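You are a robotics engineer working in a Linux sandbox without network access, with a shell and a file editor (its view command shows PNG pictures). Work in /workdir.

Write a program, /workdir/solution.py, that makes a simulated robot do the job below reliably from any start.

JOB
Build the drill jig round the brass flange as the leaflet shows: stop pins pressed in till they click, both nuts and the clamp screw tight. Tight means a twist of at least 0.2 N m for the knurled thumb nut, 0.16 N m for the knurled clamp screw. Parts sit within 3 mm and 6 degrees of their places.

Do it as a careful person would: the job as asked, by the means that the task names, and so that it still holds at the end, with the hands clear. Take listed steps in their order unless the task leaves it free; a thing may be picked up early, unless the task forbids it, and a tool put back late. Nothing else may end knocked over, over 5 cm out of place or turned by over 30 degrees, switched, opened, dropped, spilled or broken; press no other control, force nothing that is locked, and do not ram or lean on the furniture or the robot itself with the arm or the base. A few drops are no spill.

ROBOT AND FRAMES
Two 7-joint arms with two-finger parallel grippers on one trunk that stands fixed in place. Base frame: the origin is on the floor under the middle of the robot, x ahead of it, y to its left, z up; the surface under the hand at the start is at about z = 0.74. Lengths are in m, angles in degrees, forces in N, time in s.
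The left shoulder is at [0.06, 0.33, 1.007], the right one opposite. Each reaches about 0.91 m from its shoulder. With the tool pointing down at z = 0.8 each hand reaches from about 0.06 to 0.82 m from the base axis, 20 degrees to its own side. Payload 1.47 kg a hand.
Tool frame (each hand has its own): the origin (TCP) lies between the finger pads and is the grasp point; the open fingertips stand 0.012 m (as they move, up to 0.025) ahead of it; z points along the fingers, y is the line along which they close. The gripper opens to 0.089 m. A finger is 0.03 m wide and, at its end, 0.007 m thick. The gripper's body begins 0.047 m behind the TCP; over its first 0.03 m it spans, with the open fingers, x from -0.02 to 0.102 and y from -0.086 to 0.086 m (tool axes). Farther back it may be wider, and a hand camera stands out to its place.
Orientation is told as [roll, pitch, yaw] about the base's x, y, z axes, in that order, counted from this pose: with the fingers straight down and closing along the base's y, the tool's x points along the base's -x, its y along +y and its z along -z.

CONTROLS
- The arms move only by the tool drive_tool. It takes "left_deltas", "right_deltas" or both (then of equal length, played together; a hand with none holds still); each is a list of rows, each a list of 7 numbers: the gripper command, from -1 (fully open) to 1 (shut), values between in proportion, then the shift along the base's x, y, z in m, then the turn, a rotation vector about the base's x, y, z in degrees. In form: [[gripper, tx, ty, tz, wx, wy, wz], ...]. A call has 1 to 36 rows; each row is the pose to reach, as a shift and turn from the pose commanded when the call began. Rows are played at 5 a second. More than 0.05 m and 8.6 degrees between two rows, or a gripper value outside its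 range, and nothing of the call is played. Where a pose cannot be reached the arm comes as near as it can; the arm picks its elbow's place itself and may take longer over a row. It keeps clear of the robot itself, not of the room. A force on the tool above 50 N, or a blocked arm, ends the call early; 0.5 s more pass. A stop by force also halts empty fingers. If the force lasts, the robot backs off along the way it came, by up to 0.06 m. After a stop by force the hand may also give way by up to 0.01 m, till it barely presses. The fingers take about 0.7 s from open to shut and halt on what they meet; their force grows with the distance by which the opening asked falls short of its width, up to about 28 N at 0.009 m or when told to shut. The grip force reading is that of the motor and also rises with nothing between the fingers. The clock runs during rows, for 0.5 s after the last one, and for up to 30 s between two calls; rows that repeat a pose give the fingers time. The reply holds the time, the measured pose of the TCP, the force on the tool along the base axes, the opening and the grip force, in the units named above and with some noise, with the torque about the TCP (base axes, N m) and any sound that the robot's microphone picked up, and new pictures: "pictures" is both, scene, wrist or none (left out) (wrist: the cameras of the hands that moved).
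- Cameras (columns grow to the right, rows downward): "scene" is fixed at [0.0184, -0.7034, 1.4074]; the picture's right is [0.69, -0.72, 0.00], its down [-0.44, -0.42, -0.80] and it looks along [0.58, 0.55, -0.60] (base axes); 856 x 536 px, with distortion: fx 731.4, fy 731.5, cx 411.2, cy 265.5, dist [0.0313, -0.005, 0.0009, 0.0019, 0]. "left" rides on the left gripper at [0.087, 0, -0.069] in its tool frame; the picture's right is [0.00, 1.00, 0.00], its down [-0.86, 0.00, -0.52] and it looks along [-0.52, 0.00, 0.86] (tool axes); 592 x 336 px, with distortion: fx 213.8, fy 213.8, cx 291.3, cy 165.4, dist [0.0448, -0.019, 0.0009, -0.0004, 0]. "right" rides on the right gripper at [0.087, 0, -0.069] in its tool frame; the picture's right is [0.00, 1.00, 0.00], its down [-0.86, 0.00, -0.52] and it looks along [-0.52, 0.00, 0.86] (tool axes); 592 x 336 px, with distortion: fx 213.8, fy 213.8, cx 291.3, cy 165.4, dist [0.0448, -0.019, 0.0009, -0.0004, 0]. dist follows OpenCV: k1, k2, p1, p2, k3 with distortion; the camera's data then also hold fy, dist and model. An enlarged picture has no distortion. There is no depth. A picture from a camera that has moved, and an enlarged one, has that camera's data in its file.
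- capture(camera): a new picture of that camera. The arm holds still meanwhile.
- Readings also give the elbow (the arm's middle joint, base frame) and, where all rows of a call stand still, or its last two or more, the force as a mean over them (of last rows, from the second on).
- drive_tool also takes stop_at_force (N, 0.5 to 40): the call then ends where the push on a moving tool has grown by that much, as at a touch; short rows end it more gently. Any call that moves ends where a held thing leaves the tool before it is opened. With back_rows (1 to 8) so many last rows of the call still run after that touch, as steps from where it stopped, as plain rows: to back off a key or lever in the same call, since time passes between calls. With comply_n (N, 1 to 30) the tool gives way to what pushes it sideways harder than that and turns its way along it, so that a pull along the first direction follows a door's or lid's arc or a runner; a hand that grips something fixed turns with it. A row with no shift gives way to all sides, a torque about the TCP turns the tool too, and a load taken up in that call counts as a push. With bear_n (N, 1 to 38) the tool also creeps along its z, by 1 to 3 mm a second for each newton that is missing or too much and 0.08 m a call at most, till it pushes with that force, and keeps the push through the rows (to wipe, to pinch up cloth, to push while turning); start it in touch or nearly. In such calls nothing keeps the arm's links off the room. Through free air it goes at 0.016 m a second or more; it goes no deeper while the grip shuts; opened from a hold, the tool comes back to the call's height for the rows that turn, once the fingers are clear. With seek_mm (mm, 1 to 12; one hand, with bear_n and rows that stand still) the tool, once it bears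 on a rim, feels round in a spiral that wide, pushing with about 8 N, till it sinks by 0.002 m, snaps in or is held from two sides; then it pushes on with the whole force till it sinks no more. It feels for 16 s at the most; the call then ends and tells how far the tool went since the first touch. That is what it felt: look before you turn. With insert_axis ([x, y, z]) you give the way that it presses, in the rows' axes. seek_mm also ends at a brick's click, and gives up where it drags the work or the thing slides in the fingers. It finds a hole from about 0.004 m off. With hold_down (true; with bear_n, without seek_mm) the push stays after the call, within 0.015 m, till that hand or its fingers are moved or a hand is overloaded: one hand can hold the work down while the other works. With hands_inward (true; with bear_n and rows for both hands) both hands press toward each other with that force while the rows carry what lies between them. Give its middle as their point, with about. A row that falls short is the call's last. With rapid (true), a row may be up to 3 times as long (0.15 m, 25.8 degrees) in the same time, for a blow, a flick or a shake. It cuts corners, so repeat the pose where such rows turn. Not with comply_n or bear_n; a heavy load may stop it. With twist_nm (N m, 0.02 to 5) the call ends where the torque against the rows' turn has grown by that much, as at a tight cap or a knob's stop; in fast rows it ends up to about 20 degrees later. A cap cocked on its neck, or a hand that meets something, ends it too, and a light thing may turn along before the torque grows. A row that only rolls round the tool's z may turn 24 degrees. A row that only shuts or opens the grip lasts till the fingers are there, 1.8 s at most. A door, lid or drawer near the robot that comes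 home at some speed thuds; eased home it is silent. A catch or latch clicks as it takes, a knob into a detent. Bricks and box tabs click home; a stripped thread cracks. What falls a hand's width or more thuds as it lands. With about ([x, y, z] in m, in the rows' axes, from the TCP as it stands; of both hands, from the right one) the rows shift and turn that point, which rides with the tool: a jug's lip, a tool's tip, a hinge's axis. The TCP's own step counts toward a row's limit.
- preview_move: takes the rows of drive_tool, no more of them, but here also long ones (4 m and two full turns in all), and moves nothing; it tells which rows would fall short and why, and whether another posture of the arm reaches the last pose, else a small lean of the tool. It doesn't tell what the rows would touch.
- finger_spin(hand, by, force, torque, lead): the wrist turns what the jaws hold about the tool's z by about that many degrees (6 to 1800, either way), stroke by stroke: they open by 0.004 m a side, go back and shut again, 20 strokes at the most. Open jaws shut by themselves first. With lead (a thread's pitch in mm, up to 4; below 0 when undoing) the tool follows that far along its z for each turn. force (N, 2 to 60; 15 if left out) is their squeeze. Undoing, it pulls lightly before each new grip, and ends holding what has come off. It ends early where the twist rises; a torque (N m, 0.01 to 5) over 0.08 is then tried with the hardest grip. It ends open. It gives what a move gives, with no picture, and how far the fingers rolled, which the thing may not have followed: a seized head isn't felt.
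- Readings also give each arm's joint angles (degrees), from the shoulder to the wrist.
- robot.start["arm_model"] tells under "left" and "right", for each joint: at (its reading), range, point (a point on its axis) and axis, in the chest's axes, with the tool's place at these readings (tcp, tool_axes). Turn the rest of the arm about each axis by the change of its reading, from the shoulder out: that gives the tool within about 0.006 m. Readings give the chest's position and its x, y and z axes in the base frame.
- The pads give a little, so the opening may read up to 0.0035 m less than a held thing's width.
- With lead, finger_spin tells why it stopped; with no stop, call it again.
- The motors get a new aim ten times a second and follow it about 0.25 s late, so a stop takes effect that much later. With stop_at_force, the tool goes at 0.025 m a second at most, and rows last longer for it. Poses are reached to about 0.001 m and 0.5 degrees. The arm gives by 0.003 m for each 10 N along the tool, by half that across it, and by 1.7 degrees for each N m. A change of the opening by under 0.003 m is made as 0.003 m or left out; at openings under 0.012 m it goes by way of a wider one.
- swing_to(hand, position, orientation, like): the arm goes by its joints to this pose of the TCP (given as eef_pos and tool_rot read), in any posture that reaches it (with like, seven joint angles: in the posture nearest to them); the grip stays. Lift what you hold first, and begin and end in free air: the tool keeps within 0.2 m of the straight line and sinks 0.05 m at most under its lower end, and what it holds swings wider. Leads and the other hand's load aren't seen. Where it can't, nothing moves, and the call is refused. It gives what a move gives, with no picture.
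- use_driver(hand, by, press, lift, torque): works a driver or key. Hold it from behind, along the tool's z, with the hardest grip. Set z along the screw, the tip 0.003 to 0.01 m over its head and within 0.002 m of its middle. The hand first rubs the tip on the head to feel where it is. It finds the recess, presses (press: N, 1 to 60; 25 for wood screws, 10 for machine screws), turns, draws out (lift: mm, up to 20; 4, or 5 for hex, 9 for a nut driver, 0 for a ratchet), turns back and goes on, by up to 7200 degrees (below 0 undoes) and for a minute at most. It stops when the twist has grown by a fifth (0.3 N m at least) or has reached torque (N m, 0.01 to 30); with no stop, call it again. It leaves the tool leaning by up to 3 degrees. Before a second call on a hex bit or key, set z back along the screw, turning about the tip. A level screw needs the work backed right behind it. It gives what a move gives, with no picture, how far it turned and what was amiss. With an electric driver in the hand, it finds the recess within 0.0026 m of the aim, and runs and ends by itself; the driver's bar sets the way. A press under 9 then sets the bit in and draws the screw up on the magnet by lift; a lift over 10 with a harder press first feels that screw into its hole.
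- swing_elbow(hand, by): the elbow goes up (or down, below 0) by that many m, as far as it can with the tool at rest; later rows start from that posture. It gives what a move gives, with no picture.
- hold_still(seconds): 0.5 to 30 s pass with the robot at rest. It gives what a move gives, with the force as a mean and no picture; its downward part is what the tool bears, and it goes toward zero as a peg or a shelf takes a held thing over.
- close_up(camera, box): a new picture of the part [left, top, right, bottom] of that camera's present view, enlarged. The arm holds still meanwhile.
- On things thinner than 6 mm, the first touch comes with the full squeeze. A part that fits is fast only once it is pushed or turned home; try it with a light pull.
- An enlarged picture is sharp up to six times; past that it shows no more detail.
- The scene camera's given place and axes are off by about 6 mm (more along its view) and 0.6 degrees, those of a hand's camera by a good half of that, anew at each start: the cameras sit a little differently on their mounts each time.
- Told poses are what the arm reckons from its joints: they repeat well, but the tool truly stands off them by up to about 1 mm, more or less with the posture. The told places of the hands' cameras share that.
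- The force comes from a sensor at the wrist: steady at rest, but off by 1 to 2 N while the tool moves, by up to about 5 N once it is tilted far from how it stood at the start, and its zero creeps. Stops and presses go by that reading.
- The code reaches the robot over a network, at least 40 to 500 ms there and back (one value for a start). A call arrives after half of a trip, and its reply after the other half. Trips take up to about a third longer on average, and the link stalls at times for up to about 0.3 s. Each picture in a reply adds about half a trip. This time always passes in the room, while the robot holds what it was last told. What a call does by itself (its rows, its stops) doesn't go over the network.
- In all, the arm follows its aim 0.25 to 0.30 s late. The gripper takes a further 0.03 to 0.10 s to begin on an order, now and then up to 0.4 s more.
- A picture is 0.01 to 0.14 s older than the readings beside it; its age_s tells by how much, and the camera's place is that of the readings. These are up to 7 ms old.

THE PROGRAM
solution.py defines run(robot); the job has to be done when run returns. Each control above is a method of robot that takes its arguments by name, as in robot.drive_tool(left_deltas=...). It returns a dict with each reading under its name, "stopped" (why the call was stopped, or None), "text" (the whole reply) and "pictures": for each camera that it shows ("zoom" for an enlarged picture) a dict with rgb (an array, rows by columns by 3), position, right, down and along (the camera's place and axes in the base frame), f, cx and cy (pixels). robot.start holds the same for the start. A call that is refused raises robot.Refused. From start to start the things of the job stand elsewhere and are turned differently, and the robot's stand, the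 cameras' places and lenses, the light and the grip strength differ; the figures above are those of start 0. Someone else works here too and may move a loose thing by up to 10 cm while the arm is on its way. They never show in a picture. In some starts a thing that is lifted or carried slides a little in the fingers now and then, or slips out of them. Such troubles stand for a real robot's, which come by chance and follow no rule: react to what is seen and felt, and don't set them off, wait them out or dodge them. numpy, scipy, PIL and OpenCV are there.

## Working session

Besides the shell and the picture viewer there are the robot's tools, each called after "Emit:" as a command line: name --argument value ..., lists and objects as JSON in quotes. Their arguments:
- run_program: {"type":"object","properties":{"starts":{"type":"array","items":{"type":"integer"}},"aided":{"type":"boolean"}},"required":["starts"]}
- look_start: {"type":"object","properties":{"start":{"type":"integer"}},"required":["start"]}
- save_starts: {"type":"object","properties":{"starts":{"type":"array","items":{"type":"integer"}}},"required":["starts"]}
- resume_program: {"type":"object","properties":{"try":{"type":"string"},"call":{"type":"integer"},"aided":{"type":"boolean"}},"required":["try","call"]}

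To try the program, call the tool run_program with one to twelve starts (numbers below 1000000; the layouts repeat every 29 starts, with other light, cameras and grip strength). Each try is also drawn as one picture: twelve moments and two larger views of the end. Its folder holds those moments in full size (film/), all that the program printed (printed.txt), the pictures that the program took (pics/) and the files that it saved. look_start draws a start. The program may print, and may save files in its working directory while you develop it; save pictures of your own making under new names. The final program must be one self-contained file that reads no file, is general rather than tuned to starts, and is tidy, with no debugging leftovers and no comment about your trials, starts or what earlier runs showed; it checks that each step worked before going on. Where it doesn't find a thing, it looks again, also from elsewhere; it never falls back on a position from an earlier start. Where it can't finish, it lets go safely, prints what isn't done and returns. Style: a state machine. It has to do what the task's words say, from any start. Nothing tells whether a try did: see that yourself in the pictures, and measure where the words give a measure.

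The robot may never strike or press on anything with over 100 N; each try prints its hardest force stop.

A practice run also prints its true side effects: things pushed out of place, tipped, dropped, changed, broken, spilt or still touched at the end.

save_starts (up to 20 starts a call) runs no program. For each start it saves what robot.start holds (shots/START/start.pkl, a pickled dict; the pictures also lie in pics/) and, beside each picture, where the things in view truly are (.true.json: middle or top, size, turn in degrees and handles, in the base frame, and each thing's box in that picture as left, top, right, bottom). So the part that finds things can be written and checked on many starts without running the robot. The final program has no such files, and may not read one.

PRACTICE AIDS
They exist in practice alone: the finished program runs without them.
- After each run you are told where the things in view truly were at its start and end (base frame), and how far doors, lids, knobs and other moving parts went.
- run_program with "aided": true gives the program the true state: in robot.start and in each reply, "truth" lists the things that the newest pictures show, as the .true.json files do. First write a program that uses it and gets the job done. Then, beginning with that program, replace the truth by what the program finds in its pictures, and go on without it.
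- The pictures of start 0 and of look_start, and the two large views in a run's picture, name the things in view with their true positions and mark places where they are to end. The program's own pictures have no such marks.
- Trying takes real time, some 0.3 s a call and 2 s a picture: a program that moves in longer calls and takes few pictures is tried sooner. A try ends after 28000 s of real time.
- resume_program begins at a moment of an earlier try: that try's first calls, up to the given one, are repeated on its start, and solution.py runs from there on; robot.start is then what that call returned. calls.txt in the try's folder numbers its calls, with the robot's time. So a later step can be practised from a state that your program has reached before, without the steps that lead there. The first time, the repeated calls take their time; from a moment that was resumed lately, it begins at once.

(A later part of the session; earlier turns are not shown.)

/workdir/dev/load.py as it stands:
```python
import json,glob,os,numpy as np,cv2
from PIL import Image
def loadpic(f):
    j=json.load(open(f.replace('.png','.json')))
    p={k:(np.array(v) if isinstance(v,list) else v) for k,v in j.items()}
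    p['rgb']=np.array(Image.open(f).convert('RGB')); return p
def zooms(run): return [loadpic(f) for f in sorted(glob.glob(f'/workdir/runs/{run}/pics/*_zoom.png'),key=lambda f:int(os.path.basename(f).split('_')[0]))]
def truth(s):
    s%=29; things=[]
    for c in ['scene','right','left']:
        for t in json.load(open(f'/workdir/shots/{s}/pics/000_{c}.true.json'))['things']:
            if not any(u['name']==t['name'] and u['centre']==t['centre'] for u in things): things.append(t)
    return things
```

```bash
cd /workdir; cat src/20_vision.py src/40_arm.py
```

```text
# ---------------------------------------------------------------- measuring things in pictures

class View:
    """An enlarged picture of a hand's camera, which sits a little off the place that is told."""

    def __init__(self, picture, corrections, side, hand):
        self.rgb, self.f = picture['rgb'], float(picture['f'])
        self.centre = np.array([picture['cx'], picture['cy']], float)
        self.size = np.array(self.rgb.shape[1::-1])
        u, _, v = np.linalg.svd(np.column_stack([picture['right'], picture['down'], picture['along']]))
        self.told = pose(picture['position'], u @ v)
        self.corrections, self.side, self.hand = corrections, side, hand
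        self.smoothed = cv2.GaussianBlur(np.sqrt(self.rgb.astype(np.float32) + 4), (0, 0), 0.7)

    @property
    def camera(self):
        return self.told @ self.corrections[self.side]

    def project(self, points):
        local = apply(inverse(self.camera), points)
        return local[..., :2] / np.maximum(local[..., 2:], 1e-6) * self.f + self.centre

    def rays(self, pixels):
        flat = (np.asarray(pixels, float) - self.centre) / self.f
        return np.concatenate([flat, np.ones_like(flat[..., :1])], axis=-1) @ self.camera[:3, :3].T

    def on_level(self, pixels, z):
        eye, rays = self.camera[:3, 3], self.rays(pixels)
        return eye + rays * (z - eye[2]) / np.minimum(rays[..., 2:], -1e-3)

    def scale(self, point):
        """Pixels for each metre at a point."""
        return self.f / max(apply(inverse(self.camera), point)[2], 0.02)

    def holds(self, pixels, margin=0.0):
        return ((pixels >= margin) & (pixels <= self.size - 1 - margin)).all(-1)

    def sees(self, thing):
        return self.holds(self.project(thing.middle), -0.6 * thing.shape.reach * self.scale(thing.middle))

    def unblocked(self, points, blockers):
        eye = self.camera[:3, 3]
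        free = np.ones(len(points), bool)
        if len(points):
            rays = points - eye
            line = unit(rays.mean(0))
            width = np.linalg.norm(np.cross(rays, line), axis=1).max()
            for other in blockers:
                if np.linalg.norm(np.cross(other.middle - eye, line)) < other.shape.reach + width:
                    free &= other.entry(eye, rays, -0.3 * MM) > 1
            if (apply(inverse(self.hand.T), eye + 0.12 * line)[0] < 0.03 + width):
                free &= self.hand.entry(eye, rays, 0.3 * MM) > 1
        return free

    def outline(self, thing, blockers=(), margin=3.0):
        """The edge samples of a thing that should show: their indices, pixels and normals in the picture."""
        index = thing.shape.seen_from(apply(inverse(thing.T), self.camera[:3, 3]))
        points = apply(thing.T, thing.shape.points[index])
        pixels = self.project(points)
        keep = self.holds(pixels, margin)
        keep[keep] = self.unblocked(points[keep], blockers)
        index, points, pixels = index[keep], points[keep], pixels[keep]
        along = self.project(points + 1e-4 * thing.shape.tangents[index] @ thing.T[:3, :3].T) - pixels
        along /= np.maximum(np.linalg.norm(along, axis=1, keepdims=True), 1e-9)
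        return index, pixels, along @ np.array([[0.0, 1.0], [-1.0, 0.0]])

    def contrast(self, pixels, normals, reach):
        """The change of colour across lines through the pixels, in half-pixel steps out to a reach."""
        offsets = np.arange(-np.ceil(reach) - 1, np.ceil(reach) + 1.01, 0.5)
        line = pixels[:, None] + offsets[None, :, None] * normals[:, None]
        along = normals[:, None, ::-1] * [1, -1]
        profile = sum(cv2.remap(self.smoothed, (line + k * along).astype(np.float32), None, cv2.INTER_LINEAR,
                                borderMode=cv2.BORDER_REPLICATE) for k in (-2, -1, 0, 1, 2)) / 5
        return offsets[1:-1], np.linalg.norm(profile[:, 2:] - profile[:, :-2], axis=2)


class Matches:
    """The edges of a picture that lie nearest to the expected edges of a thing, within a reach in metres."""

    def __init__(self, view, thing, reach, blockers=()):
        self.view, self.scale = view, view.scale(thing.middle)
        self.reach = max(2.0, reach * self.scale)
        index, pixels, self.normals = view.outline(thing, blockers)
        self.points, self.count = thing.shape.points[index], len(index)
        self.targets, self.strength = pixels, np.zeros(self.count)
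        if self.count:
            offsets, change = view.contrast(pixels, self.normals, self.reach)
            inner = change[:, 1:-1]
            peaks = (inner >= change[:, :-2]) & (inner >= change[:, 2:]) & (inner > 0.12)
            rating = peaks * np.minimum(inner, 1.2) * np.exp(-0.5 * (offsets[1:-1] / (0.6 * self.reach)) ** 2)
            best, rows = rating.argmax(1) + 1, np.arange(self.count)
            a, b, c = (change[rows, best + k] for k in (-1, 0, 1))
            shift = offsets[best] + np.clip(0.25 * (a - c) / np.minimum(a - 2 * b + c, -1e-6), -0.5, 0.5)
            self.targets = pixels + shift[:, None] * self.normals
            self.strength = np.minimum(b / 0.6, 1.0) * (rating.max(1) > 0)

    def errors(self, T):
        """For a pose: the errors in pixels, their weights, the points, and each error's slope by its point."""
        camera, points = self.view.camera, apply(T, self.points)
        local = apply(inverse(camera), points)
        flat = local[:, :2] / local[:, 2:]
        errors = ((flat * self.view.f + self.view.centre - self.targets) * self.normals).sum(1)
        slopes = np.column_stack([self.normals, -(self.normals * flat).sum(1)]) * self.view.f / local[:, 2:]
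        spread = max(0.5, 0.12 * MM * self.scale, self.reach / 5)
        weights = self.strength / (spread ** 2 + errors ** 2) * min(1.0, 60 / max(self.count, 1))
        return errors, weights, points, slopes @ camera[:3, :3].T


def leeway(shifts, turns, axes=np.eye(3)):
    """How firmly a pose is believed, from its spread along three axes in mm and about them in degrees."""
    spread = np.concatenate([np.broadcast_to(shifts, 3) * MM, np.radians(np.broadcast_to(turns, 3))])
    both = np.kron(np.eye(2), axes)
    return both @ np.diag(spread ** -2.0) @ both.T


def departure(T, expected, shape):
    return np.concatenate([apply(T, shape.middle) - apply(expected, shape.middle),
                           cv2.Rodrigues(T[:3, :3] @ expected[:3, :3].T)[0].ravel()])


def fit(thing, views, reaches, belief, blockers=(), expected=None):
    """The thing moved so that its edges lie on those of the views; the reaches are in mm, coarse to fine."""
    expected = thing.T if expected is None else expected
    views = [view for view in views if view.sees(thing)]
    for reach in reaches:
        matches = [Matches(view, thing, reach * MM, blockers) for view in views]
        for _ in range(3):
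            normal, pull = belief.copy(), belief @ departure(thing.T, expected, thing.shape)
            if thing.shape.round:
                normal[3:, 3:] += 1e6 * np.outer(thing.axis, thing.axis)
            for match in matches:
                errors, weights, points, slopes = match.errors(thing.T)
                rows = np.hstack([slopes, np.cross(points - thing.middle, slopes)])
                normal += rows.T @ (rows * weights[:, None])
                pull += rows.T @ (errors * weights)
            thing = thing.at(nudged(thing.T, -np.linalg.solve(normal, pull), thing.middle))
    thing.score = support(thing, views, blockers)
    return thing


def support(thing, views, blockers=()):
    """The share of a thing's visible edges that the views bear out."""
    found = total = 0.0
    for view in views:
        match = Matches(view, thing, 0.6 * MM, blockers)
        errors = match.errors(thing.T)[0]
        found += (match.strength * np.exp(-0.5 * (errors / max(0.8, 0.25 * MM * match.scale)) ** 2)).sum()
        total += match.count
    return found / (total + 10)


def calibrate(base, views, reaches, settle_base):
    """Corrects the mount of the camera that took the views of the base, which stands flat on the table."""
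    corrections, side = views[0].corrections, views[0].side
    firmness = leeway((20, 20, 0.3), (0.05, 0.05, 5)) if settle_base else leeway(1e-3, 1e-3)
    belief = np.zeros((12, 12))
    belief[:6, :6], belief[6:, 6:] = firmness, leeway((2.5, 2.5, 5), 0.4)
    expected = base.T
    for reach in reaches:
        matches = [Matches(view, base, reach * MM) for view in views]
        for _ in range(3):
            mount = corrections[side]
            normal = belief.copy()
            pull = belief @ np.concatenate([departure(base.T, expected, base.shape), mount[:3, 3], rotvec(mount[:3, :3])])
            for match in matches:
                errors, weights, points, slopes = match.errors(base.T)
                camera = match.view.camera
                local, own = apply(inverse(camera), points), slopes @ camera[:3, :3]
                rows = np.hstack([slopes, np.cross(points - base.middle, slopes), -own, -np.cross(local, own)])
                weighted = rows.T * weights
                # The arm stands a little off its told place in each view, which is allowed for here.
                stray = weighted @ slopes @ np.linalg.inv(weighted[:3] @ slopes + np.eye(3) / (0.3 * MM) ** 2)
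                weighted = weighted - stray @ weighted[:3]
                normal += weighted @ rows
                pull += weighted @ errors
            step = -np.linalg.solve(normal, pull)
            base = base.at(nudged(base.T, step[:6], base.middle))
            corrections[side] = mount @ nudged(np.eye(4), step[6:], np.zeros(3))
    base.score = support(base, views)
    return base

# ---------------------------------------------------------------- the arms

DOWN = np.diag([-1.0, 1.0, -1.0])
LENS = pose((0.087, 0, -0.069), np.array([[0, 1, 0], [-0.856, 0, -0.517], [-0.517, 0, 0.856]]).T)
SHUT = 0.0


class Trouble(Exception):
    """A step has not gone as planned."""


def facing_down(position, yaw):
    return pose(position, turn(UP, yaw) @ DOWN)


class Chain:
    """An arm's joints, as the robot describes them."""

    def __init__(self, model, chest):
        self.at, self.limits = np.array(model['at']), np.array(model['range'])
        self.points, self.axes = apply(chest, model['point']), np.array(model['axis']) @ chest[:3, :3].T
        self.tool = chest @ pose(model['tcp'], frame(model['tool_axes'][2], model['tool_axes'][0]))
        self.shoulder = self.points[0]

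    def forward(self, joints):
        T, points, axes = np.eye(4), [], []
        for point, axis, degrees in zip(self.points, self.axes, joints - self.at):
            points.append(apply(T, point))
            axes.append(T[:3, :3] @ axis)
            R = turn(axis, degrees)
            T = T @ pose(point - R @ point, R)
        return T @ self.tool, np.array(points), np.array(axes)

    def bearing(self, position):
        return np.degrees(np.arctan2(position[1] - self.shoulder[1], position[0] - self.shoulder[0]))

    def solve(self, tool):
        """The joint angles, elbow up, that reach a pose with room to spare; None if there are none."""
        wrist = tool[:3, 3] - 0.247 * tool[:3, 2]
        if not 0.25 < np.linalg.norm(wrist - self.shoulder) < 0.715:
            return None
        joints = np.array([self.bearing(wrist) * self.axes[0][2], 20, 0, 85, 0, 75, 0], float)
        free = [0, 1, 3, 4, 5, 6]
        for _ in range(25):
            T, points, axes = self.forward(joints)
            tilt = np.cross(T[:3, 2], tool[:3, 2])
            roll = np.arctan2(T[:3, 1] @ tool[:3, 0], T[:3, 0] @ tool[:3, 0])
            error = np.concatenate([tool[:3, 3] - T[:3, 3], 0.25 * (tilt + roll * T[:3, 2])])
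            if np.abs(error).max() < 5e-4:
                joints[6] = wrapped(joints[6])
                easy = joints[3] > 42 and joints[5] > 12 and abs(joints[4]) < 120 and abs(joints[6]) < 160
                return joints if easy and (np.abs(joints - self.limits.mean(1)) < np.ptp(self.limits, 1) / 2 - 8).all() \
                    else None
            slopes = np.hstack([np.cross(axes, T[:3, 3] - points), 0.25 * axes])[free].T
            step = np.degrees(np.linalg.solve(slopes.T @ slopes + 1e-4 * np.eye(6), slopes.T @ error))
            step[:5] *= min(1.0, 30 / max(np.abs(step[:5]).max(), 1e-9))
            joints[free] += step
            joints[3] = max(joints[3], 30)
        return None


def blend(a, b, share, roll=0.0):
    """A pose between two others; the tool rolls about its z the way round that is nearest to `roll` degrees."""
    swing = unit(np.cross(a[:3, 2], b[:3, 2])) * np.radians(angle(a[:3, 2], b[:3, 2]))
    left = (cv2.Rodrigues(swing)[0] @ a[:3, :3]).T @ b[:3, :3]
    roll += wrapped(yaw_of(left) - roll)
    return pose(a[:3, 3] + share * (b[:3, 3] - a[:3, 3]),
                cv2.Rodrigues(swing * share)[0] @ a[:3, :3] @ turn(UP, roll * share))


def between(a, b, step, roll=0.0):
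    """Evenly spaced poses that lead from one pose to another, short enough to be rows."""
    turning = 100 * np.degrees(np.linalg.norm(rotvec(blend(a, b, 0.01, roll)[:3, :3] @ a[:3, :3].T)))
    count = int(max(1, np.ceil(np.linalg.norm(b[:3, 3] - a[:3, 3]) / step), np.ceil(turning / 8)))
    return [blend(a, b, (k + 1) / count, roll) for k in range(count)]


class Arm:
    """One arm with its hand and camera. `load` is what it holds, placed in the tool's frame."""

    def __init__(self, rig, side):
        self.rig, self.side, self.load = rig, side, None
        start = rig.robot.start
        chest = pose(start['chest position'], np.array(start['chest axes']).T)
        self.chain = Chain(start['arm_model'][side], chest)
        self.asked, self.aim, self.aims = self.opening, self.tool, 1

    def read(self, name):
        return np.array(self.rig.reading[f'{self.side}_{name}'], float)

    @property
    def tool(self):
        return pose(self.read('eef_pos'), Rotation.from_euler('xyz', self.read('tool_rot'), True).as_matrix() @ DOWN)

    @property
    def opening(self):
        return float(self.read('gripper_width'))

    @property
    def joints(self):
        return self.read('joint angles')

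    @property
    def force(self):
        return self.read('ft_force')

    @property
    def hand(self):
        return hand_at(self.tool, self.opening)

    @property
    def held(self):
        return self.load.at(self.tool @ self.load.T)

    def rows(self, poses, origin):
        grip = float(np.clip(1 - 2 * self.asked / FULL_OPENING, -1, 1))
        return {self.side + '_deltas': [[grip, *(T[:3, 3] - origin[:3, 3]).tolist(),
                                         *np.degrees(rotvec(T[:3, :3] @ origin[:3, :3].T)).tolist()] for T in poses]}

    def drive(self, poses, free=True, **options):
        """Plays the poses as rows. Returns why the robot stopped on the way, if it did."""
        for k in range(0, len(poses), 36):
            part = poses[k:k + 36]
            reply = self.rig.call('drive_tool', pictures='none', **self.rows(part, self.aim), **options)
            stopped = reply['stopped'] or ('out of reach' if 'out of reach' in reply['text'] else None)
            if stopped or 'bear_n' in options or 'comply_n' in options:
                self.forget_aim()
                return stopped
            self.aim = part[-1]
        if free:
            self.aims = min(self.aims + 1, 5)
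            self.aim = blend(self.aim, self.tool, 1 / self.aims)
        return None

    def forget_aim(self):
        """Rows count from the commanded pose, which isn't told; the mean of the next readings gives it back."""
        self.aim, self.aims = self.tool, 0

    def can_drive(self, poses):
        every = int(np.ceil(len(poses) / 36))
        reply = self.rig.robot.preview_move(**self.rows(poses[::-1][::every][::-1], self.aim))
        return 'fall short' not in reply['text']

    def slide(self, goal, step=0.02, **options):
        return self.drive(between(self.aim, goal, step), **options)

    def grip(self, opening):
        self.asked = opening
        self.drive([self.aim], free=False)

    def zoom(self, points, margin=0.0):
        """An enlarged picture that shows the points with a margin round them."""
        local = apply(inverse(self.tool @ LENS), points)
        pixels = 213.8 * local[:, :2] / np.maximum(local[:, 2:], 0.02) + (291.3, 165.4)
        whole = np.array([592.0, 336.0])
        span = np.ptp(pixels, 0) + 2 * 213.8 * margin / max(local[:, 2].mean(), 0.02)
        half = whole / 2 * np.clip((span / whole).max(), 1 / 6, 0.9)
        middle = np.clip((pixels.min(0) + pixels.max(0)) / 2, half, whole - half)
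        return self.close_up([*(middle - half), *(middle + half)])

    def close_up(self, box):
        reply = self.rig.call('close_up', camera=self.side, box=[float(v) for v in box])
        return View(reply['pictures']['zoom'], self.rig.corrections, self.side, self.hand)


class Rig:
    """The robot with its newest readings."""

    def __init__(self, robot):
        self.robot, self.reading = robot, robot.start
        self.corrections = {'left': np.eye(4), 'right': np.eye(4)}
        self.left, self.right = Arm(self, 'left'), Arm(self, 'right')

    def call(self, control, **arguments):
        try:
            reply = getattr(self.robot, control)(**arguments)
        except self.robot.Refused as refusal:
            raise Trouble(f'{control} was refused: {refusal}') from refusal
        if 'right_eef_pos' in reply:
            self.reading = reply
        return reply
```

```bash
cd /workdir; cat src/50_plan.py
```

```text
# ---------------------------------------------------------------- grips, places and ways

# For each kind, in mm: the height of the fingertips on it when it is fitted, and the pinches that it offers as
# (closing axis, width, lowest and highest point). The first pinch is the one for fitting.
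GRIPS = {
    'bar': (6, [(1, 10, 0, 16), (0, 40, 0, 16), (2, 16, 0, 16)]),
    'spigot': (14, [(1, 24, 10, 27.5), (1, 11.8, 1, 10)]),
    'pin': (24, [(1, 12, 10, 36.5)]),
    'flange': (4, [(0, 80, 0, 16), (1, 56, 0, 16)]),
    'pad': (6, [(1, 31, 5, 13)]),
    'pillar': (23, [(1, 20, 0, 40)]),
    'plate': (1.2, [(1, 56, 0, 10)]),
    'washer': (-2, [(1, 24, 0, 4)]),
    'nut': (9, [(1, 28, 10, 20), (1, 16, 0, 10)]),
    'bush': (19, [(1, 21, 18, 27.2), (1, 15, 1.3, 18)]),
    'screw': (24.5, [(1, 28, 24.3, 34.5), (1, 14, 11, 24.3)]),
}
REVERSIBLE = {'bar', 'flange', 'pillar', 'washer'}
STANDOFF = 0.06


class Grip:
    """The tool's pose in a part's frame, the width that it pinches and how wide it opens to get there."""

    def __init__(self, T, width, cost=0.0, opening=None):
        self.T, self.width, self.cost = T, width, cost
        self.opening = opening or min(FULL_OPENING, width + 0.014)


def spins(shape, step):
    return [flat_pose((0, 0, 0), yaw) for yaw in range(0, 360, step if shape.round else 180)]


def fitting_grips(kind, step=15):
    """The grips from above with which a part can be fitted."""
    tips, ((axis, width, _, _), *_) = GRIPS[kind]
    T = facing_down((0, 0, tips * MM + fingertip(width * MM)), 90 * (1 - axis))
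    return [Grip(spin @ T, width * MM) for spin in spins(SHAPES[kind], step)]


@functools.lru_cache(maxsize=None)
def other_grips(kind, giving):
    """Grips from all sides, in groups of like direction. Those for giving leave room for a fitting grip."""
    shape, groups = SHAPES[kind], []
    taker = fitting_grips(kind)[0]
    in_the_way = np.vstack([shape.skin, hand_at(taker.T, taker.opening).skin]) if giving else shape.skin
    for axis, width, low, high in GRIPS[kind][1]:
        closing, width = np.eye(3)[axis], width * MM
        spans = [np.linspace(a, b, 13) for a, b in zip(shape.low[:2], shape.high[:2])]
        spans = [[0.0], [0.0]] if shape.round else spans
        spans.append(np.linspace(low, high, 25 if shape.round else 9) * MM)
        spans[axis] = [shape.middle[axis]]
        face = np.array(list(itertools.product(*spans)))
        beside = np.abs((in_the_way - shape.middle) @ closing) - width / 2
        proud = in_the_way[(beside > 0.3 * MM) & (beside < 14 * MM)]
        for degrees in range(0, 360, 15):
            ahead = turn(closing, degrees) @ np.eye(3)[(axis + 1) % 3]
            across = np.cross(closing, ahead)
            plane = np.column_stack([across, ahead])
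            touch, keep_off, weight = face @ plane, proud @ plane, shape.middle @ plane
            group = []
            for x, depth in itertools.product(np.arange(-20, 21, 2) * MM, np.arange(-8, 27, 1.5) * MM):
                tip = touch.mean(0) + (x, depth)
                aside, behind = np.abs(touch[:, 0] - tip[0]), tip[1] - touch[:, 1]
                held = touch[(aside < 14 * MM) & (behind > 2 * MM) & (behind < 37 * MM) & (aside - behind < 10 * MM)]
                if len(held) < 4 or np.linalg.norm(np.ptp(held, axis=0)) < 4.5 * MM:
                    continue
                if ((np.abs(keep_off[:, 0] - tip[0]) < 17.8 * MM) & (np.abs(tip[1] - 29 * MM - keep_off[:, 1]) < 30.5 * MM)).any():
                    continue
                spread = np.linalg.norm(held.std(0))
                cost = (2 * MM + 0.25 * np.linalg.norm(held.mean(0) - weight)) / spread + 0.2 * len(face) / len(held) \
                    + 20 * abs(x) + 5 * abs(depth - 8 * MM)
                origin = plane @ (tip - (0, fingertip(width))) + closing * (shape.middle @ closing)
                group.append(Grip(pose(origin, np.column_stack([across, closing, ahead])), width, cost))
            groups.append(sorted(group, key=lambda grip: grip.cost))
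    return [group for group in groups if group]


def grips_in_place(part, giving):
    """The grips from all sides that a part offers as it lies, with the fingertips above what it lies on."""
    floor, grips = part.skin[:, 2].min() + 1.3 * MM, []
    turns = spins(part.shape, 15) if part.shape.round else [np.eye(4), None]
    for group, spin in itertools.product(other_grips(part.kind, giving), turns):
        before, after = (np.eye(4), flat_pose((0, 0, 0), 180)) if spin is None else (spin, np.eye(4))
        R = (part.T @ before @ group[0].T @ after)[:3, :3]
        if R[2, 2] > -0.55 or abs(R[2, 1]) > 0.6:
            continue
        dip = 15.5 * MM * abs(R[2, 0]) + (group[0].opening / 2 + 7 * MM) * abs(R[2, 1]) - fingertip(group[0].width) * R[2, 2]
        row = (part.T @ before)[2]
        high_enough = (grip for grip in group if row @ grip.T[:, 3] - dip > floor)
        grips += [Grip(before @ grip.T @ after, grip.width, grip.cost + angle(R[:, 2], -UP) / 40 + 3 * abs(R[2, 1]))
                  for grip in itertools.islice(high_enough, 2)]
    return sorted(grips, key=lambda grip: grip.cost)


def ways_up(part):
    """The part with each end as its top that may be so; a round part's x axis is turned upward."""
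    ends = [part.T]
    if part.kind in REVERSIBLE:
        ends.append(part.T @ pose(2 * part.shape.middle, turn((1, 0, 0), 180)))
        ends = [T for T in ends if T[2, 2] > -0.5]
    if part.shape.round:
        ends = [pose(T[:3, 3], frame(T[:3, 2], UP if abs(T[2, 2]) < 0.995 else (1, 0, 0))) for T in ends]
    return [part.at(T) for T in ends]


def backed(tool, distance):
    return shifted(tool, -distance * tool[:3, 2])


def raised(T, height):
    return shifted(T, height * UP)


def gap(points, obstacles, enough):
    """The least distance of the points from the table and the obstacles, or `enough` if it is larger."""
    least = min(enough, points[:, 2].min() - TABLE)
    low, high = points.min(0), points.max(0)
    for thing in obstacles:
        middle = thing.middle
        if np.linalg.norm(middle - np.clip(middle, low, high)) < thing.shape.reach + enough:
            least = min(least, thing.gap(points, enough))
    return least


def strain(arm, tool):
    """How awkward a pose is for an arm; None if it can't take it."""
    joints = arm.chain.solve(tool)
    return None if joints is None else (joints[6] / 170) ** 2 + max(0.0, 65 - joints[3]) / 25


def trial(arm, part, grip, obstacles):
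    """The grip with its cost at the part's place, opening as wide as there is room; None if it won't do."""
    tool = part.T @ grip.T
    costs = strain(arm, tool)
    if costs is None or gap(hand_at(tool, grip.width).skin, obstacles, 0.002) < 0.7 * MM:
        return None
    for play, price in ((0.014, 0.0), (0.007, 1.0)):
        opening = min(FULL_OPENING, grip.width + play)
        if min(gap(hand_at(backed(tool, back), opening).skin, obstacles, 0.002) for back in (0, 0.02, 0.04)) > 0.7 * MM:
            if strain(arm, backed(tool, STANDOFF)) is None:
                return None
            room = gap(hand_at(raised(tool, 0.007), opening).skin, obstacles, 0.007)
            return Grip(grip.T, grip.width, grip.cost + costs + price + (0.007 - room) / 0.003, opening)
    return None


def usable(arm, part, grips, obstacles, most):
    """The first few of the grips that the arm can take, the cheapest first."""
    tried = (trial(arm, part, grip, obstacles) for grip in grips)
    return sorted(itertools.islice(filter(None, tried), most), key=lambda grip: grip.cost)


class Errand:
    """A way to bring a part on: to its seat, to a meeting of the hands, or to a spot on the table."""

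    def __init__(self, arm, part, grip, cost, meeting=None, taking=None, spot=None):
        self.arm, self.part, self.grip, self.cost = arm, part, grip, cost
        self.meeting, self.taking, self.spot = meeting, taking, spot


def direct_errand(rig, part, obstacles):
    errands = [Errand(rig.right, end, grip, grip.cost) for end in ways_up(part) if end.axis[2] > 0.55
               for grip in usable(rig.right, end, fitting_grips(part.kind), obstacles, 24)]
    return min(errands, key=lambda errand: errand.cost, default=None)


def find_meeting(rig, part, giving, obstacles):
    """A pose of the part in free air where the right hand can take it from the left, and the grip for that."""
    giver = hand_at(giving.T, giving.width)
    takings = [grip for grip in fitting_grips(part.kind, 90)
               if giver.gap(hand_at(grip.T, grip.opening).skin, 0.002) > 0.8 * MM
               and giver.gap(hand_at(backed(grip.T, 0.012), grip.opening).skin, 0.012) > (0.008 if part.shape.round else 0)]
    for height, x, y in itertools.product((0.84, 0.88, 0.92), (0.40, 0.46), (0.03, -0.04)):
        found = []
        for taking in takings:
            left, right = giving.T[:3, 2], taking.T[:3, 2]
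            own = frame(left - right, left + right if angle(left, right) < 170 else taking.T[:3, 0])
            for lean, swing in itertools.product((0, 20, -20), (0, 30, -30)):
                R = turn((1, 0, 0), lean) @ turn((0, 1, 0), -abs(swing)) @ frame((0, -1, 0), -UP) @ own.T
                T = pose((x, y, height) - R @ part.shape.middle, R)
                tools = [(rig.left, T @ giving.T), (rig.right, T @ taking.T), (rig.right, backed(T @ taking.T, STANDOFF))]
                costs = [strain(arm, tool) for arm, tool in tools]
                if None not in costs and all(gap(hand_at(tool, 0.05).skin, obstacles, 0.03) > 0.025 for _, tool in tools):
                    found.append((sum(costs), T, taking))
                    break
        if found:
            return min(found, key=lambda entry: entry[0])[1:]
    return None


def giving_errand(rig, part, obstacles):
    choices = [(grip, end) for end in ways_up(part)
               for grip in usable(rig.left, end, grips_in_place(end, True), obstacles, 8)]
    for grip, end in sorted(choices, key=lambda choice: choice[0].cost)[:6]:
        meeting = find_meeting(rig, end, grip, obstacles)
        if meeting:
            return Errand(rig.left, end, grip, 3 + grip.cost, *meeting)
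    return None


def final_errand(rig, part, obstacles):
    return direct_errand(rig, part, obstacles) or giving_errand(rig, part, obstacles)


def free_spots(part, obstacles):
    """Places on the bare table within reach of both hands, the roomiest first."""
    spots = []
    for x, y in itertools.product(np.arange(0.31, 0.66, 0.025), np.arange(-0.33, 0.2, 0.025)):
        room = gap(np.array([[x, y, TABLE + 0.2]]), [], 0.1)
        room = min([room] + [thing.gap(np.array([[x, y, TABLE + 0.01]]), 0.1) for thing in obstacles])
        room -= np.hypot(*part.shape.high[:2])
        if room > 0.022:
            spots.append((min(room, 0.05) - 0.08 * np.hypot(x - 0.42, y + 0.02), x, y))
    chosen = []
    for _, x, y in sorted(spots, reverse=True):
        if all(np.hypot(x - a, y - b) > 0.05 for a, b in chosen):
            chosen.append((x, y))
    return chosen


def relay_errand(rig, part, obstacles):
    """A way to set a part down elsewhere, if possible so that it can be fitted from there."""
    choices = [(grip, arm, end) for arm in (rig.right, rig.left) for end in ways_up(part)[:1]
               for grip in usable(arm, end, grips_in_place(end, False), obstacles, 10)]
    choices.sort(key=lambda choice: choice[0].cost)
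    fallback = None
    for x, y in free_spots(part, obstacles)[:6] if choices else []:
        for yaw in (0, 90, 270, 180, 45, 315, 135, 225):
            there = resting(choices[0][2], (x, y), TABLE, yaw)
            able = ((grip, arm, end, trial(arm, there, grip, obstacles)) for grip, arm, end in choices)
            grip, arm, end, placing = next((entry for entry in able if entry[3]), [None] * 4)
            if placing:
                errand = Errand(arm, end, grip, 8 + grip.cost, spot=there.T)
                if final_errand(rig, there, obstacles):
                    return errand
                if fallback is None and np.hypot(*(there.middle - part.middle)[:2]) > 0.1:
                    fallback = errand
    return fallback


def route(arm, goal, obstacles, opening):
    """Rows that take the hand and its load to a pose: up, across above whatever is in the way, and down."""
    joints = arm.chain.solve(goal)
    sense = np.sign(arm.chain.axes[6] @ arm.chain.tool[:3, 2])
    roll = 0.0 if joints is None else (joints[6] - arm.joints[6]) * sense
    points = hand_at(np.eye(4), opening).skin[::3]
    if arm.load:
        points = np.vstack([points, arm.load.skin])

    def lowest(T):
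        return apply(T, points)[:, 2].min()

    def clear(poses, margin):
        return all(gap(apply(T, points), obstacles, margin) >= margin for T in poses)

    start = arm.aim
    if np.linalg.norm(goal[:3, 3] - start[:3, 3]) < 0.08 and clear(between(start, goal, 0.01, roll), 0.008):
        return between(start, goal, 0.03, roll)
    halfway = blend(start, goal, 0.5, roll)
    hub = pose([0.4, halfway[1, 3], halfway[2, 3]], halfway[:3, :3])
    for via in ([], [hub]):
        for level in TABLE + np.array([0.07, 0.09, 0.11, 0.14, 0.18, 0.23]):
            stops = [raised(T, max(0.0, level - lowest(T))) for T in [start, *via, goal]]
            legs = list(itertools.pairwise(stops))
            if all(clear(between(a, b, 0.02, roll / len(legs)), 0.012) for a, b in legs):
                rows = between(start, stops[0], 0.03) + [stops[0]] if stops[0][2, 3] > start[2, 3] + 0.003 else []
                rows += [T for a, b in legs for T in between(a, b, 0.045, roll / len(legs))]
                return rows + ([stops[-1]] + between(stops[-1], goal, 0.03) if stops[-1][2, 3] > goal[2, 3] else [])
    raise Trouble('there is no clear way for the hand')
```

```bash
cd /workdir; cat src/60_job.py; cat dev/lib.py
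```

```text
# ---------------------------------------------------------------- the job

class Seat:
    """A part's place: on which fitted thing, where on it in mm, and how far above it the part first engages."""

    def __init__(self, name, kind, on, at, entry):
        self.name, self.kind, self.on = name, kind, on
        self.T, self.entry = pose(np.array(at) * MM), entry * MM


SEATS = [
    *(Seat(f'rest bar {k + 1}', 'bar', 'base', (0, y, 14), 4) for k, y in enumerate((19.55, -19.55))),
    Seat('spigot', 'spigot', 'base', (0, 0, 8), 10),
    *(Seat(f'stop pin {k + 1}', 'pin', 'base', (x, 34.9, 8), 10) for k, x in enumerate((20, -20))),
    Seat('flange', 'flange', 'base', (0, 0, 30), 16),
    Seat('clamp pad', 'pad', 'flange', (0, 0, 11), 5),
    *(Seat(f'pillar {k + 1}', 'pillar', 'base', (x, 0, 18), 62) for k, x in enumerate((66, -66))),
    Seat('bush plate', 'plate', 'base', (0, 0, 58), 22),
    *(Seat(f'washer {k + 1}', 'washer', 'base', (x, 0, 68), 12) for k, x in enumerate((66, -66))),
    *(Seat(f'thumb nut {k + 1}', 'nut', 'base', (x, 0, 72), 8) for k, x in enumerate((66, -66))),
    *(Seat(f'drill bush {k + 1}', 'bush', 'bush plate', (x, y, -8), 18)
      for k, (x, y) in enumerate(itertools.product((26, -26), (13, -13)))),
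    Seat('clamp screw', 'screw', 'bush plate', (0, 0, -3), 13),
]
PARKED = {'left': facing_down((0.30, 0.30, 0.98), 175), 'right': facing_down((0.32, -0.45, 0.98), 165)}
FINE = (1.5, 1, 0.6, 0.4)
GIVE_DOWN, GIVE_OUT, GIVE_ACROSS = 0.6 * MM, 0.25 * MM, 0.5 * MM


def between_pads(load, grip):
    """A held part's pose in the tool, set square and midway between the pads."""
    closing = load.T[:3, :3] @ grip.T[:3, 1]
    T = nudged(load.T, np.concatenate([np.zeros(3), np.cross(closing, Y_AXIS)]), load.middle)
    return load.at(shifted(T, (0, -load.middle[1], 0)))


class Job:
    """The state machine. Each state is a method that returns the next one."""

    def __init__(self, robot):
        self.rig = Rig(robot)
        self.left, self.right = self.rig.left, self.rig.right
        self.base, self.fixtures, self.loose = None, [], []
        self.fitted = {}
        self.todo, self.errand, self.setbacks = list(SEATS), None, 0

    # ------------------------------------------------------------ what is known

    @property
    def seat(self):
        return self.todo[0]

    def part_of_jig(self, name):
        return self.base if name == 'base' else self.fitted[name].at(self.base.T @ self.fitted[name].T)

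    @property
    def jig(self):
        return [self.part_of_jig(name) for name in ['base', *self.fitted]]

    @property
    def seat_pose(self):
        return self.part_of_jig(self.seat.on).T @ self.seat.T

    def obstacles(self, but=None):
        return self.jig + self.fixtures + [part for part in self.loose if part is not but]

    def other(self, arm):
        return self.left if arm is self.right else self.right

    # ------------------------------------------------------------ moves

    def swing_home(self, arm):
        home = PARKED[arm.side]
        self.rig.call('swing_to', hand=arm.side, position=home[:3, 3].tolist(), like=arm.chain.solve(home).tolist(),
                      orientation=Rotation.from_matrix(home[:3, :3] @ DOWN).as_euler('xyz', True).tolist())
        arm.forget_aim()

    def travel(self, arm, goal, opening=None):
        if opening is not None:
            arm.asked = opening
        obstacles = self.obstacles() if self.base else []
        rows = route(arm, goal, obstacles, max(arm.opening, arm.asked))
        if not arm.can_drive(rows):
            raise Trouble(f'the {arm.side} arm would not get there')
        self.expect(arm, arm.drive(rows + [goal]))

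    def park(self, arm):
        if np.linalg.norm(arm.aim[:3, 3] - PARKED[arm.side][:3, 3]) > 0.02:
            self.travel(arm, PARKED[arm.side])

    def expect(self, arm, stopped=None):
        """Raises if a move was cut short or the hand has lost its load."""
        if arm.load and arm.opening < arm.pinch.width - 0.005:
            raise Trouble(f'the {arm.load.kind} has slipped from the fingers')
        if stopped:
            raise Trouble(f'the {arm.side} hand was stopped: {stopped}')

    def take(self, arm, part, grip):
        """Goes in from the standoff and closes on the part."""
        tool = part.T @ grip.T
        arm.asked = grip.opening
        self.expect(arm, arm.drive(between(arm.aim, backed(tool, 0.04), 0.02) + [backed(tool, 0.04)] * 2))
        self.expect(arm, arm.drive(between(arm.aim, tool, 0.005), stop_at_force=5))
        arm.grip(SHUT)
        if not -0.004 < arm.opening - grip.width < 0.002:
            raise Trouble(f'the fingers have not closed on the {part.kind} as they should')
        arm.load, arm.pinch = between_pads(part.at(inverse(arm.tool) @ part.T), grip), grip

    def let_go(self, arm, play=0.007):
        arm.grip(min(FULL_OPENING, arm.opening + play))
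        arm.load = None

    def push(self, place, force, circle=0.0):
        """One step toward pushing down with a force, allowing for the arm's give, so the tool stays over its place."""
        arm = self.right
        felt, out = arm.force - self.tare, unit([*(place[:2] - arm.chain.shoulder[:2]), 0])
        more = float(np.clip(force - felt[2], -40, 7))
        astray = (arm.tool[:3, 3] - place - GIVE_ACROSS * felt) * (1, 1, 0)
        goal = shifted(arm.aim, -more * (GIVE_DOWN * UP + GIVE_OUT * out) - 0.8 * astray)
        rows = between(arm.aim, goal, 0.002)
        if circle:
            rows += [shifted(goal, circle * turn(UP, degrees)[0]) for degrees in range(0, 400, 50)]
        self.expect(arm, arm.drive(rows + [goal], free=False))

    def ease_off(self, place):
        arm = self.right
        arm.drive(between(arm.aim, pose([*place[:2], arm.tool[2, 3]], arm.aim[:3, :3]), 0.004), free=False)

    # ------------------------------------------------------------ looks

    def look_at_load(self, arm, view):
        held = arm.held
        belief = leeway((2, 0.15, 2), (0.3, 3, 0.3), arm.tool[:3, :3])
        seen = fit(held, [view], (3, 2, *FINE), belief)
        log('load', held.kind, departure(seen.T, held.T, held.shape), seen.score, view=view, things=[seen])
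        arm.load = between_pads(seen.at(inverse(arm.tool) @ seen.T), arm.pinch)

    def look_at_jig(self, views, blockers=()):
        """Measures the base anew, and the part on which the next one sits."""
        jig = self.jig
        seen = fit(self.base, views, (3, 2, *FINE), leeway((2, 2, 0.3), (0.05, 0.05, 2)), [*jig[1:], *blockers])
        log('base', departure(seen.T, self.base.T, seen.shape), seen.score, view=views[-1], things=[seen, *jig[1:]])
        self.base = seen
        if self.seat.on != 'base':
            holder = self.part_of_jig(self.seat.on)
            others = [self.part_of_jig(name) for name in self.fitted if name != self.seat.on]
            seen = fit(holder, views, FINE, leeway((0.5, 0.5, 0.2), (0.1, 0.1, 1)), [*others, *blockers])
            log('holder', departure(seen.T, holder.T, seen.shape), seen.score)
            self.fitted[self.seat.on] = seen.at(inverse(self.base.T) @ seen.T)

    # ------------------------------------------------------------ states

    def choose(self):
        """Picks the part for the next seat and the way to bring it on."""
        if not self.todo:
            return self.finish
        parts = [part for part in self.loose if part.kind == self.seat.kind]
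        for planner in (direct_errand, giving_errand, relay_errand):
            errands = [(planner(self.rig, part, self.obstacles(part)), part) for part in parts]
            errands = [entry for entry in errands if entry[0]]
            if errands:
                self.errand, self.wanted = min(errands, key=lambda entry: entry[0].cost)
                log(planner.__name__, self.seat.name, self.errand.arm.side, self.errand.cost, self.wanted.middle)
                return self.fetch
        raise Trouble(f'no way to take a {self.seat.kind}')

    def fetch(self):
        arm, part, grip = self.errand.arm, self.errand.part, self.errand.grip
        self.park(self.other(arm))
        self.travel(arm, backed(part.T @ grip.T, STANDOFF), max(grip.opening, min(FULL_OPENING, grip.width + 0.04)))
        view = arm.zoom(part.skin, 0.01)
        seen = fit(part, [view], (4, 3, 2, *FINE), leeway((4, 4, 0.3), (0.5, 0.5, 8)), self.obstacles(self.wanted))
        log('part', departure(seen.T, part.T, seen.shape), seen.score, view=view, things=[seen])
        self.take(arm, seen, grip)
        self.loose.remove(self.wanted)
        self.expect(arm, arm.slide(raised(arm.aim, 0.025), 0.006))
        return self.set_down if self.errand.spot is not None else self.hand_over if self.errand.taking else self.bring

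    def set_down(self):
        arm = self.errand.arm
        self.travel(arm, raised(self.errand.spot @ inverse(arm.load.T), 0.04))
        self.look_at_load(arm, arm.zoom(arm.held.skin, 0.01))
        tool = self.errand.spot @ inverse(arm.load.T)
        self.expect(arm, arm.slide(raised(tool, 0.008)))
        arm.slide(raised(tool, -0.002), 0.002, stop_at_force=2.5, free=False)
        self.expect(arm)
        self.loose.append(resting(arm.held, arm.held.middle[:2], TABLE, 0))
        self.let_go(arm, 0.012)
        self.expect(arm, arm.slide(backed(arm.aim, 0.04)))
        return self.choose

    def hand_over(self):
        giver, taker, grip = self.left, self.right, self.errand.taking
        self.travel(giver, self.errand.meeting @ inverse(giver.load.T))
        self.travel(taker, backed(giver.held.T @ grip.T, STANDOFF), grip.width + 0.03)
        view = taker.zoom(giver.held.skin, 0.012)
        seen = fit(giver.held, [view], (4, 3, 2, *FINE), leeway(2, 3), [giver.hand])
        log('given', departure(seen.T, giver.held.T, seen.shape), seen.score, view=view, things=[seen])
        self.take(taker, seen, grip)
        self.let_go(giver, 0.012)
        self.expect(giver, giver.slide(backed(giver.aim, 0.05)))
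        self.park(giver)
        self.expect(taker)
        return self.bring

    def seated_tool(self):
        """The pose of the tool that puts its load in the seat."""
        seat, load = self.seat_pose, self.right.load
        if load.shape.round:
            seat = pose(seat[:3, 3], frame(seat[:3, 2], self.heading @ load.T[:3, 0]))
        elif (self.heading @ load.T[:3, 0]) @ seat[:3, 0] < 0:
            seat = seat @ flat_pose((0, 0, 0), 180)
        return seat @ inverse(load.T)

    def bring(self):
        """Chooses how the hand is to stand at the seat, and lines the part up over it."""
        arm, choices = self.right, []
        for yaw in range(0, 360, 15):
            self.heading = facing_down((0, 0, 0), yaw_of(self.base.T) + yaw)[:3, :3]
            tool = self.seated_tool()
            cost = strain(arm, tool)
            if cost is not None:
                hand = hand_at(raised(tool, 0.003), min(FULL_OPENING, arm.pinch.width + 0.007))
                choices.append((cost + 4 - gap(hand.skin, self.obstacles(), 0.004) / MM, yaw, self.heading))
        self.heading = min(choices, key=lambda choice: choice[:2])[2]
        for clearance in (0.025, 0.006):
            tool = raised(self.seated_tool(), self.seat.entry + clearance)
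            if clearance > 0.01:
                self.travel(arm, tool)
            else:
                self.expect(arm, arm.drive(between(arm.aim, tool, 0.008) + [tool]))
            views = [arm.zoom(np.vstack([arm.held.skin, raised(arm.held.T, -clearance)[:3, 3]]), 0.008)]
            self.look_at_load(arm, views[0])
            self.look_at_jig(views + [arm.zoom(self.base.skin)], [arm.held])
        return self.insert

    def insert(self):
        arm, tool = self.right, self.seated_tool()
        self.expect(arm, arm.drive([raised(tool, self.seat.entry + 0.004), raised(tool, self.seat.entry + 0.002)]))
        self.tare = arm.force
        if self.seat.kind in ('nut', 'screw'):
            return self.start_thread
        depth = 0.004 if self.seat.kind == 'pin' else 0.0

        def height():
            return arm.tool[2, 3] - tool[2, 3]

        for attempt in range(4):
            rows = between(arm.aim, raised(arm.aim, -0.006), 0.0015)
            rows += between(rows[-1], raised(tool, 0.003), 0.005) if rows[-1][2, 3] > tool[2, 3] + 0.004 else []
            rows += between(rows[-1], raised(tool, -0.003), 0.0015)
            arm.drive(rows, stop_at_force=3, free=False)
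            self.expect(arm)
            log('down', height(), arm.force - self.tare, (arm.tool[:3, 3] - tool[:3, 3]))
            if height() < depth + 0.0012:
                break
            before = height()
            self.push(tool[:3, 3], 4, circle=0.001 + 0.0005 * attempt)
            log('wiggled', height(), arm.force - self.tare, (arm.tool[:3, 3] - tool[:3, 3]))
            self.ease_off(tool[:3, 3] if height() > before - 0.001 else arm.tool[:3, 3])
        if self.seat.kind == 'pin':
            for force in (7, 13, 15):
                self.push(tool[:3, 3], force)
                log('pushed', height(), arm.force - self.tare, (arm.tool[:3, 3] - tool[:3, 3]))
            self.ease_off(arm.tool[:3, 3])
        self.placed = arm.held
        self.let_go(arm)
        self.expect(arm, arm.slide(raised(arm.aim, 0.03), 0.008))
        return self.press if self.seat.kind == 'pin' else self.check

    def press(self):
        """Presses a stop pin home with the shut fingertips."""
        arm = self.right
        top = apply(self.seat_pose, (0, 0, SHAPES['pin'].high[2]))
        tool = pose(top + fingertip(0) * UP, self.heading)
        arm.grip(SHUT)
        self.expect(arm, arm.slide(raised(tool, self.seat.entry + 0.002)))
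        self.tare = arm.force
        arm.slide(raised(tool, -0.002), 0.0015, stop_at_force=2.5, free=False)
        for _ in range(9):
            self.push(tool[:3, 3], 42)
            log('pressed', arm.force - self.tare, (arm.tool[:3, 3] - tool[:3, 3]), 'snap' in self.rig.reading['text'])
            if 'snap' in self.rig.reading['text']:
                break
        self.ease_off(tool[:3, 3])
        self.expect(arm, arm.slide(raised(arm.aim, 0.015)))
        return self.check

    def start_thread(self):
        raise Trouble('thread')

    def check(self):
        """Looks whether the part sits in its seat."""
        arm = self.right
        top = self.seat_pose[2, 3] + SHAPES[self.seat.kind].high[2]
        arm.asked = FULL_OPENING
        self.expect(arm, arm.drive(between(arm.aim, raised(arm.aim, top + 0.07 - arm.aim[2, 3]), 0.02) + [raised(arm.aim, top + 0.07 - arm.aim[2, 3])] * 2))
        expected = self.placed.at(pose(self.seat_pose[:3, 3], frame(UP, self.placed.T[:3, 0])))
        view = arm.zoom(expected.skin, 0.02)
        seen = fit(expected, [view], (3, 2, *FINE), leeway((0.5, 0.5, 2), (1, 1, 3)), self.jig)
        log('seated', departure(seen.T, expected.T, seen.shape), seen.score, view=view, things=[seen])
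        self.fitted[self.seat.name] = expected.at(inverse(self.base.T) @ pose([*seen.T[:2, 3], expected.T[2, 3]], frame(UP, seen.T[:3, 0])))
        self.todo.pop(0)
        return self.choose

    def finish(self):
        self.park(self.right)
        return None
# loads the production modules into one namespace, plus offline helpers
import os,sys,glob,time
os.environ.setdefault('OMP_NUM_THREADS','1');os.environ.setdefault('OPENBLAS_NUM_THREADS','1')
sys.path.insert(0,'/workdir/dev')
for _f in sorted(glob.glob('/workdir/src/*.py')): exec(compile(open(_f).read(),_f,'exec'))
from load import loadpic,zooms,truth
from PIL import Image
np.set_printoptions(precision=3,suppress=True,linewidth=170)
TOLD={'right':pose([0.08642,0.00057,-0.0689],np.array([[0,1,0],[-0.85598,0,-0.51702],[-0.51702,0,0.85598]]).T),'left':pose([0.08635,-0.00075,-0.06872],np.array([[0,1,0],[-0.85598,0,-0.51702],[-0.51702,0,0.85598]]).T)}
def offview(p,corr,side,w=0.089):
    v=View(p,corr,side,None);v.hand=hand_at(v.told@inverse(TOLD[side]),w);return v
def survey(s):
    run=os.path.basename([d for d in glob.glob(f'/workdir/runs/01[0-9]_start{s}')+glob.glob(f'/workdir/runs/sv_start{s}') if len(glob.glob(d+'/pics/*_zoom.png'))==32][-1])
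    corr={'left':np.eye(4),'right':np.eye(4)}
    sides=['right']*8+['left']*8+['right']*12+['left']*4
    return [offview(p,corr,sd) for p,sd in zip(zooms(run),sides)],corr
def overlay(v,things,s=1,blockers=(),box=None,col=(0,255,0),gamma=1):
    im=(255*(v.rgb[:335]/255.)**gamma).astype(np.uint8)
    im=cv2.resize(im,None,fx=s,fy=s,interpolation=cv2.INTER_CUBIC if s>=1 else cv2.INTER_AREA)
    for t in things:
        for u in v.outline(t,[b for b in blockers if b is not t])[1]: cv2.circle(im,tuple(np.round(((u+.5)*s-.5)*16).astype(int).tolist()),8,col,-1,cv2.LINE_AA,4)
    return im
def sheet(ims,f='/workdir/tmp/a.png',cols=3):
    ims=list(ims);h=max(i.shape[0] for i in ims);w=max(i.shape[1] for i in ims)
    ims=[np.pad(i,((0,h-i.shape[0]),(0,w-i.shape[1]),(0,0))) for i in ims]
    while len(ims)%cols: ims.append(ims[0]*0)
    Image.fromarray(np.vstack([np.hstack(ims[i:i+cols]) for i in range(0,len(ims),cols)])).save(f)
def cs(c): return np.r_[c[:3,3]*1000,np.degrees(rotvec(c[:3,:3]))].round(2)
```

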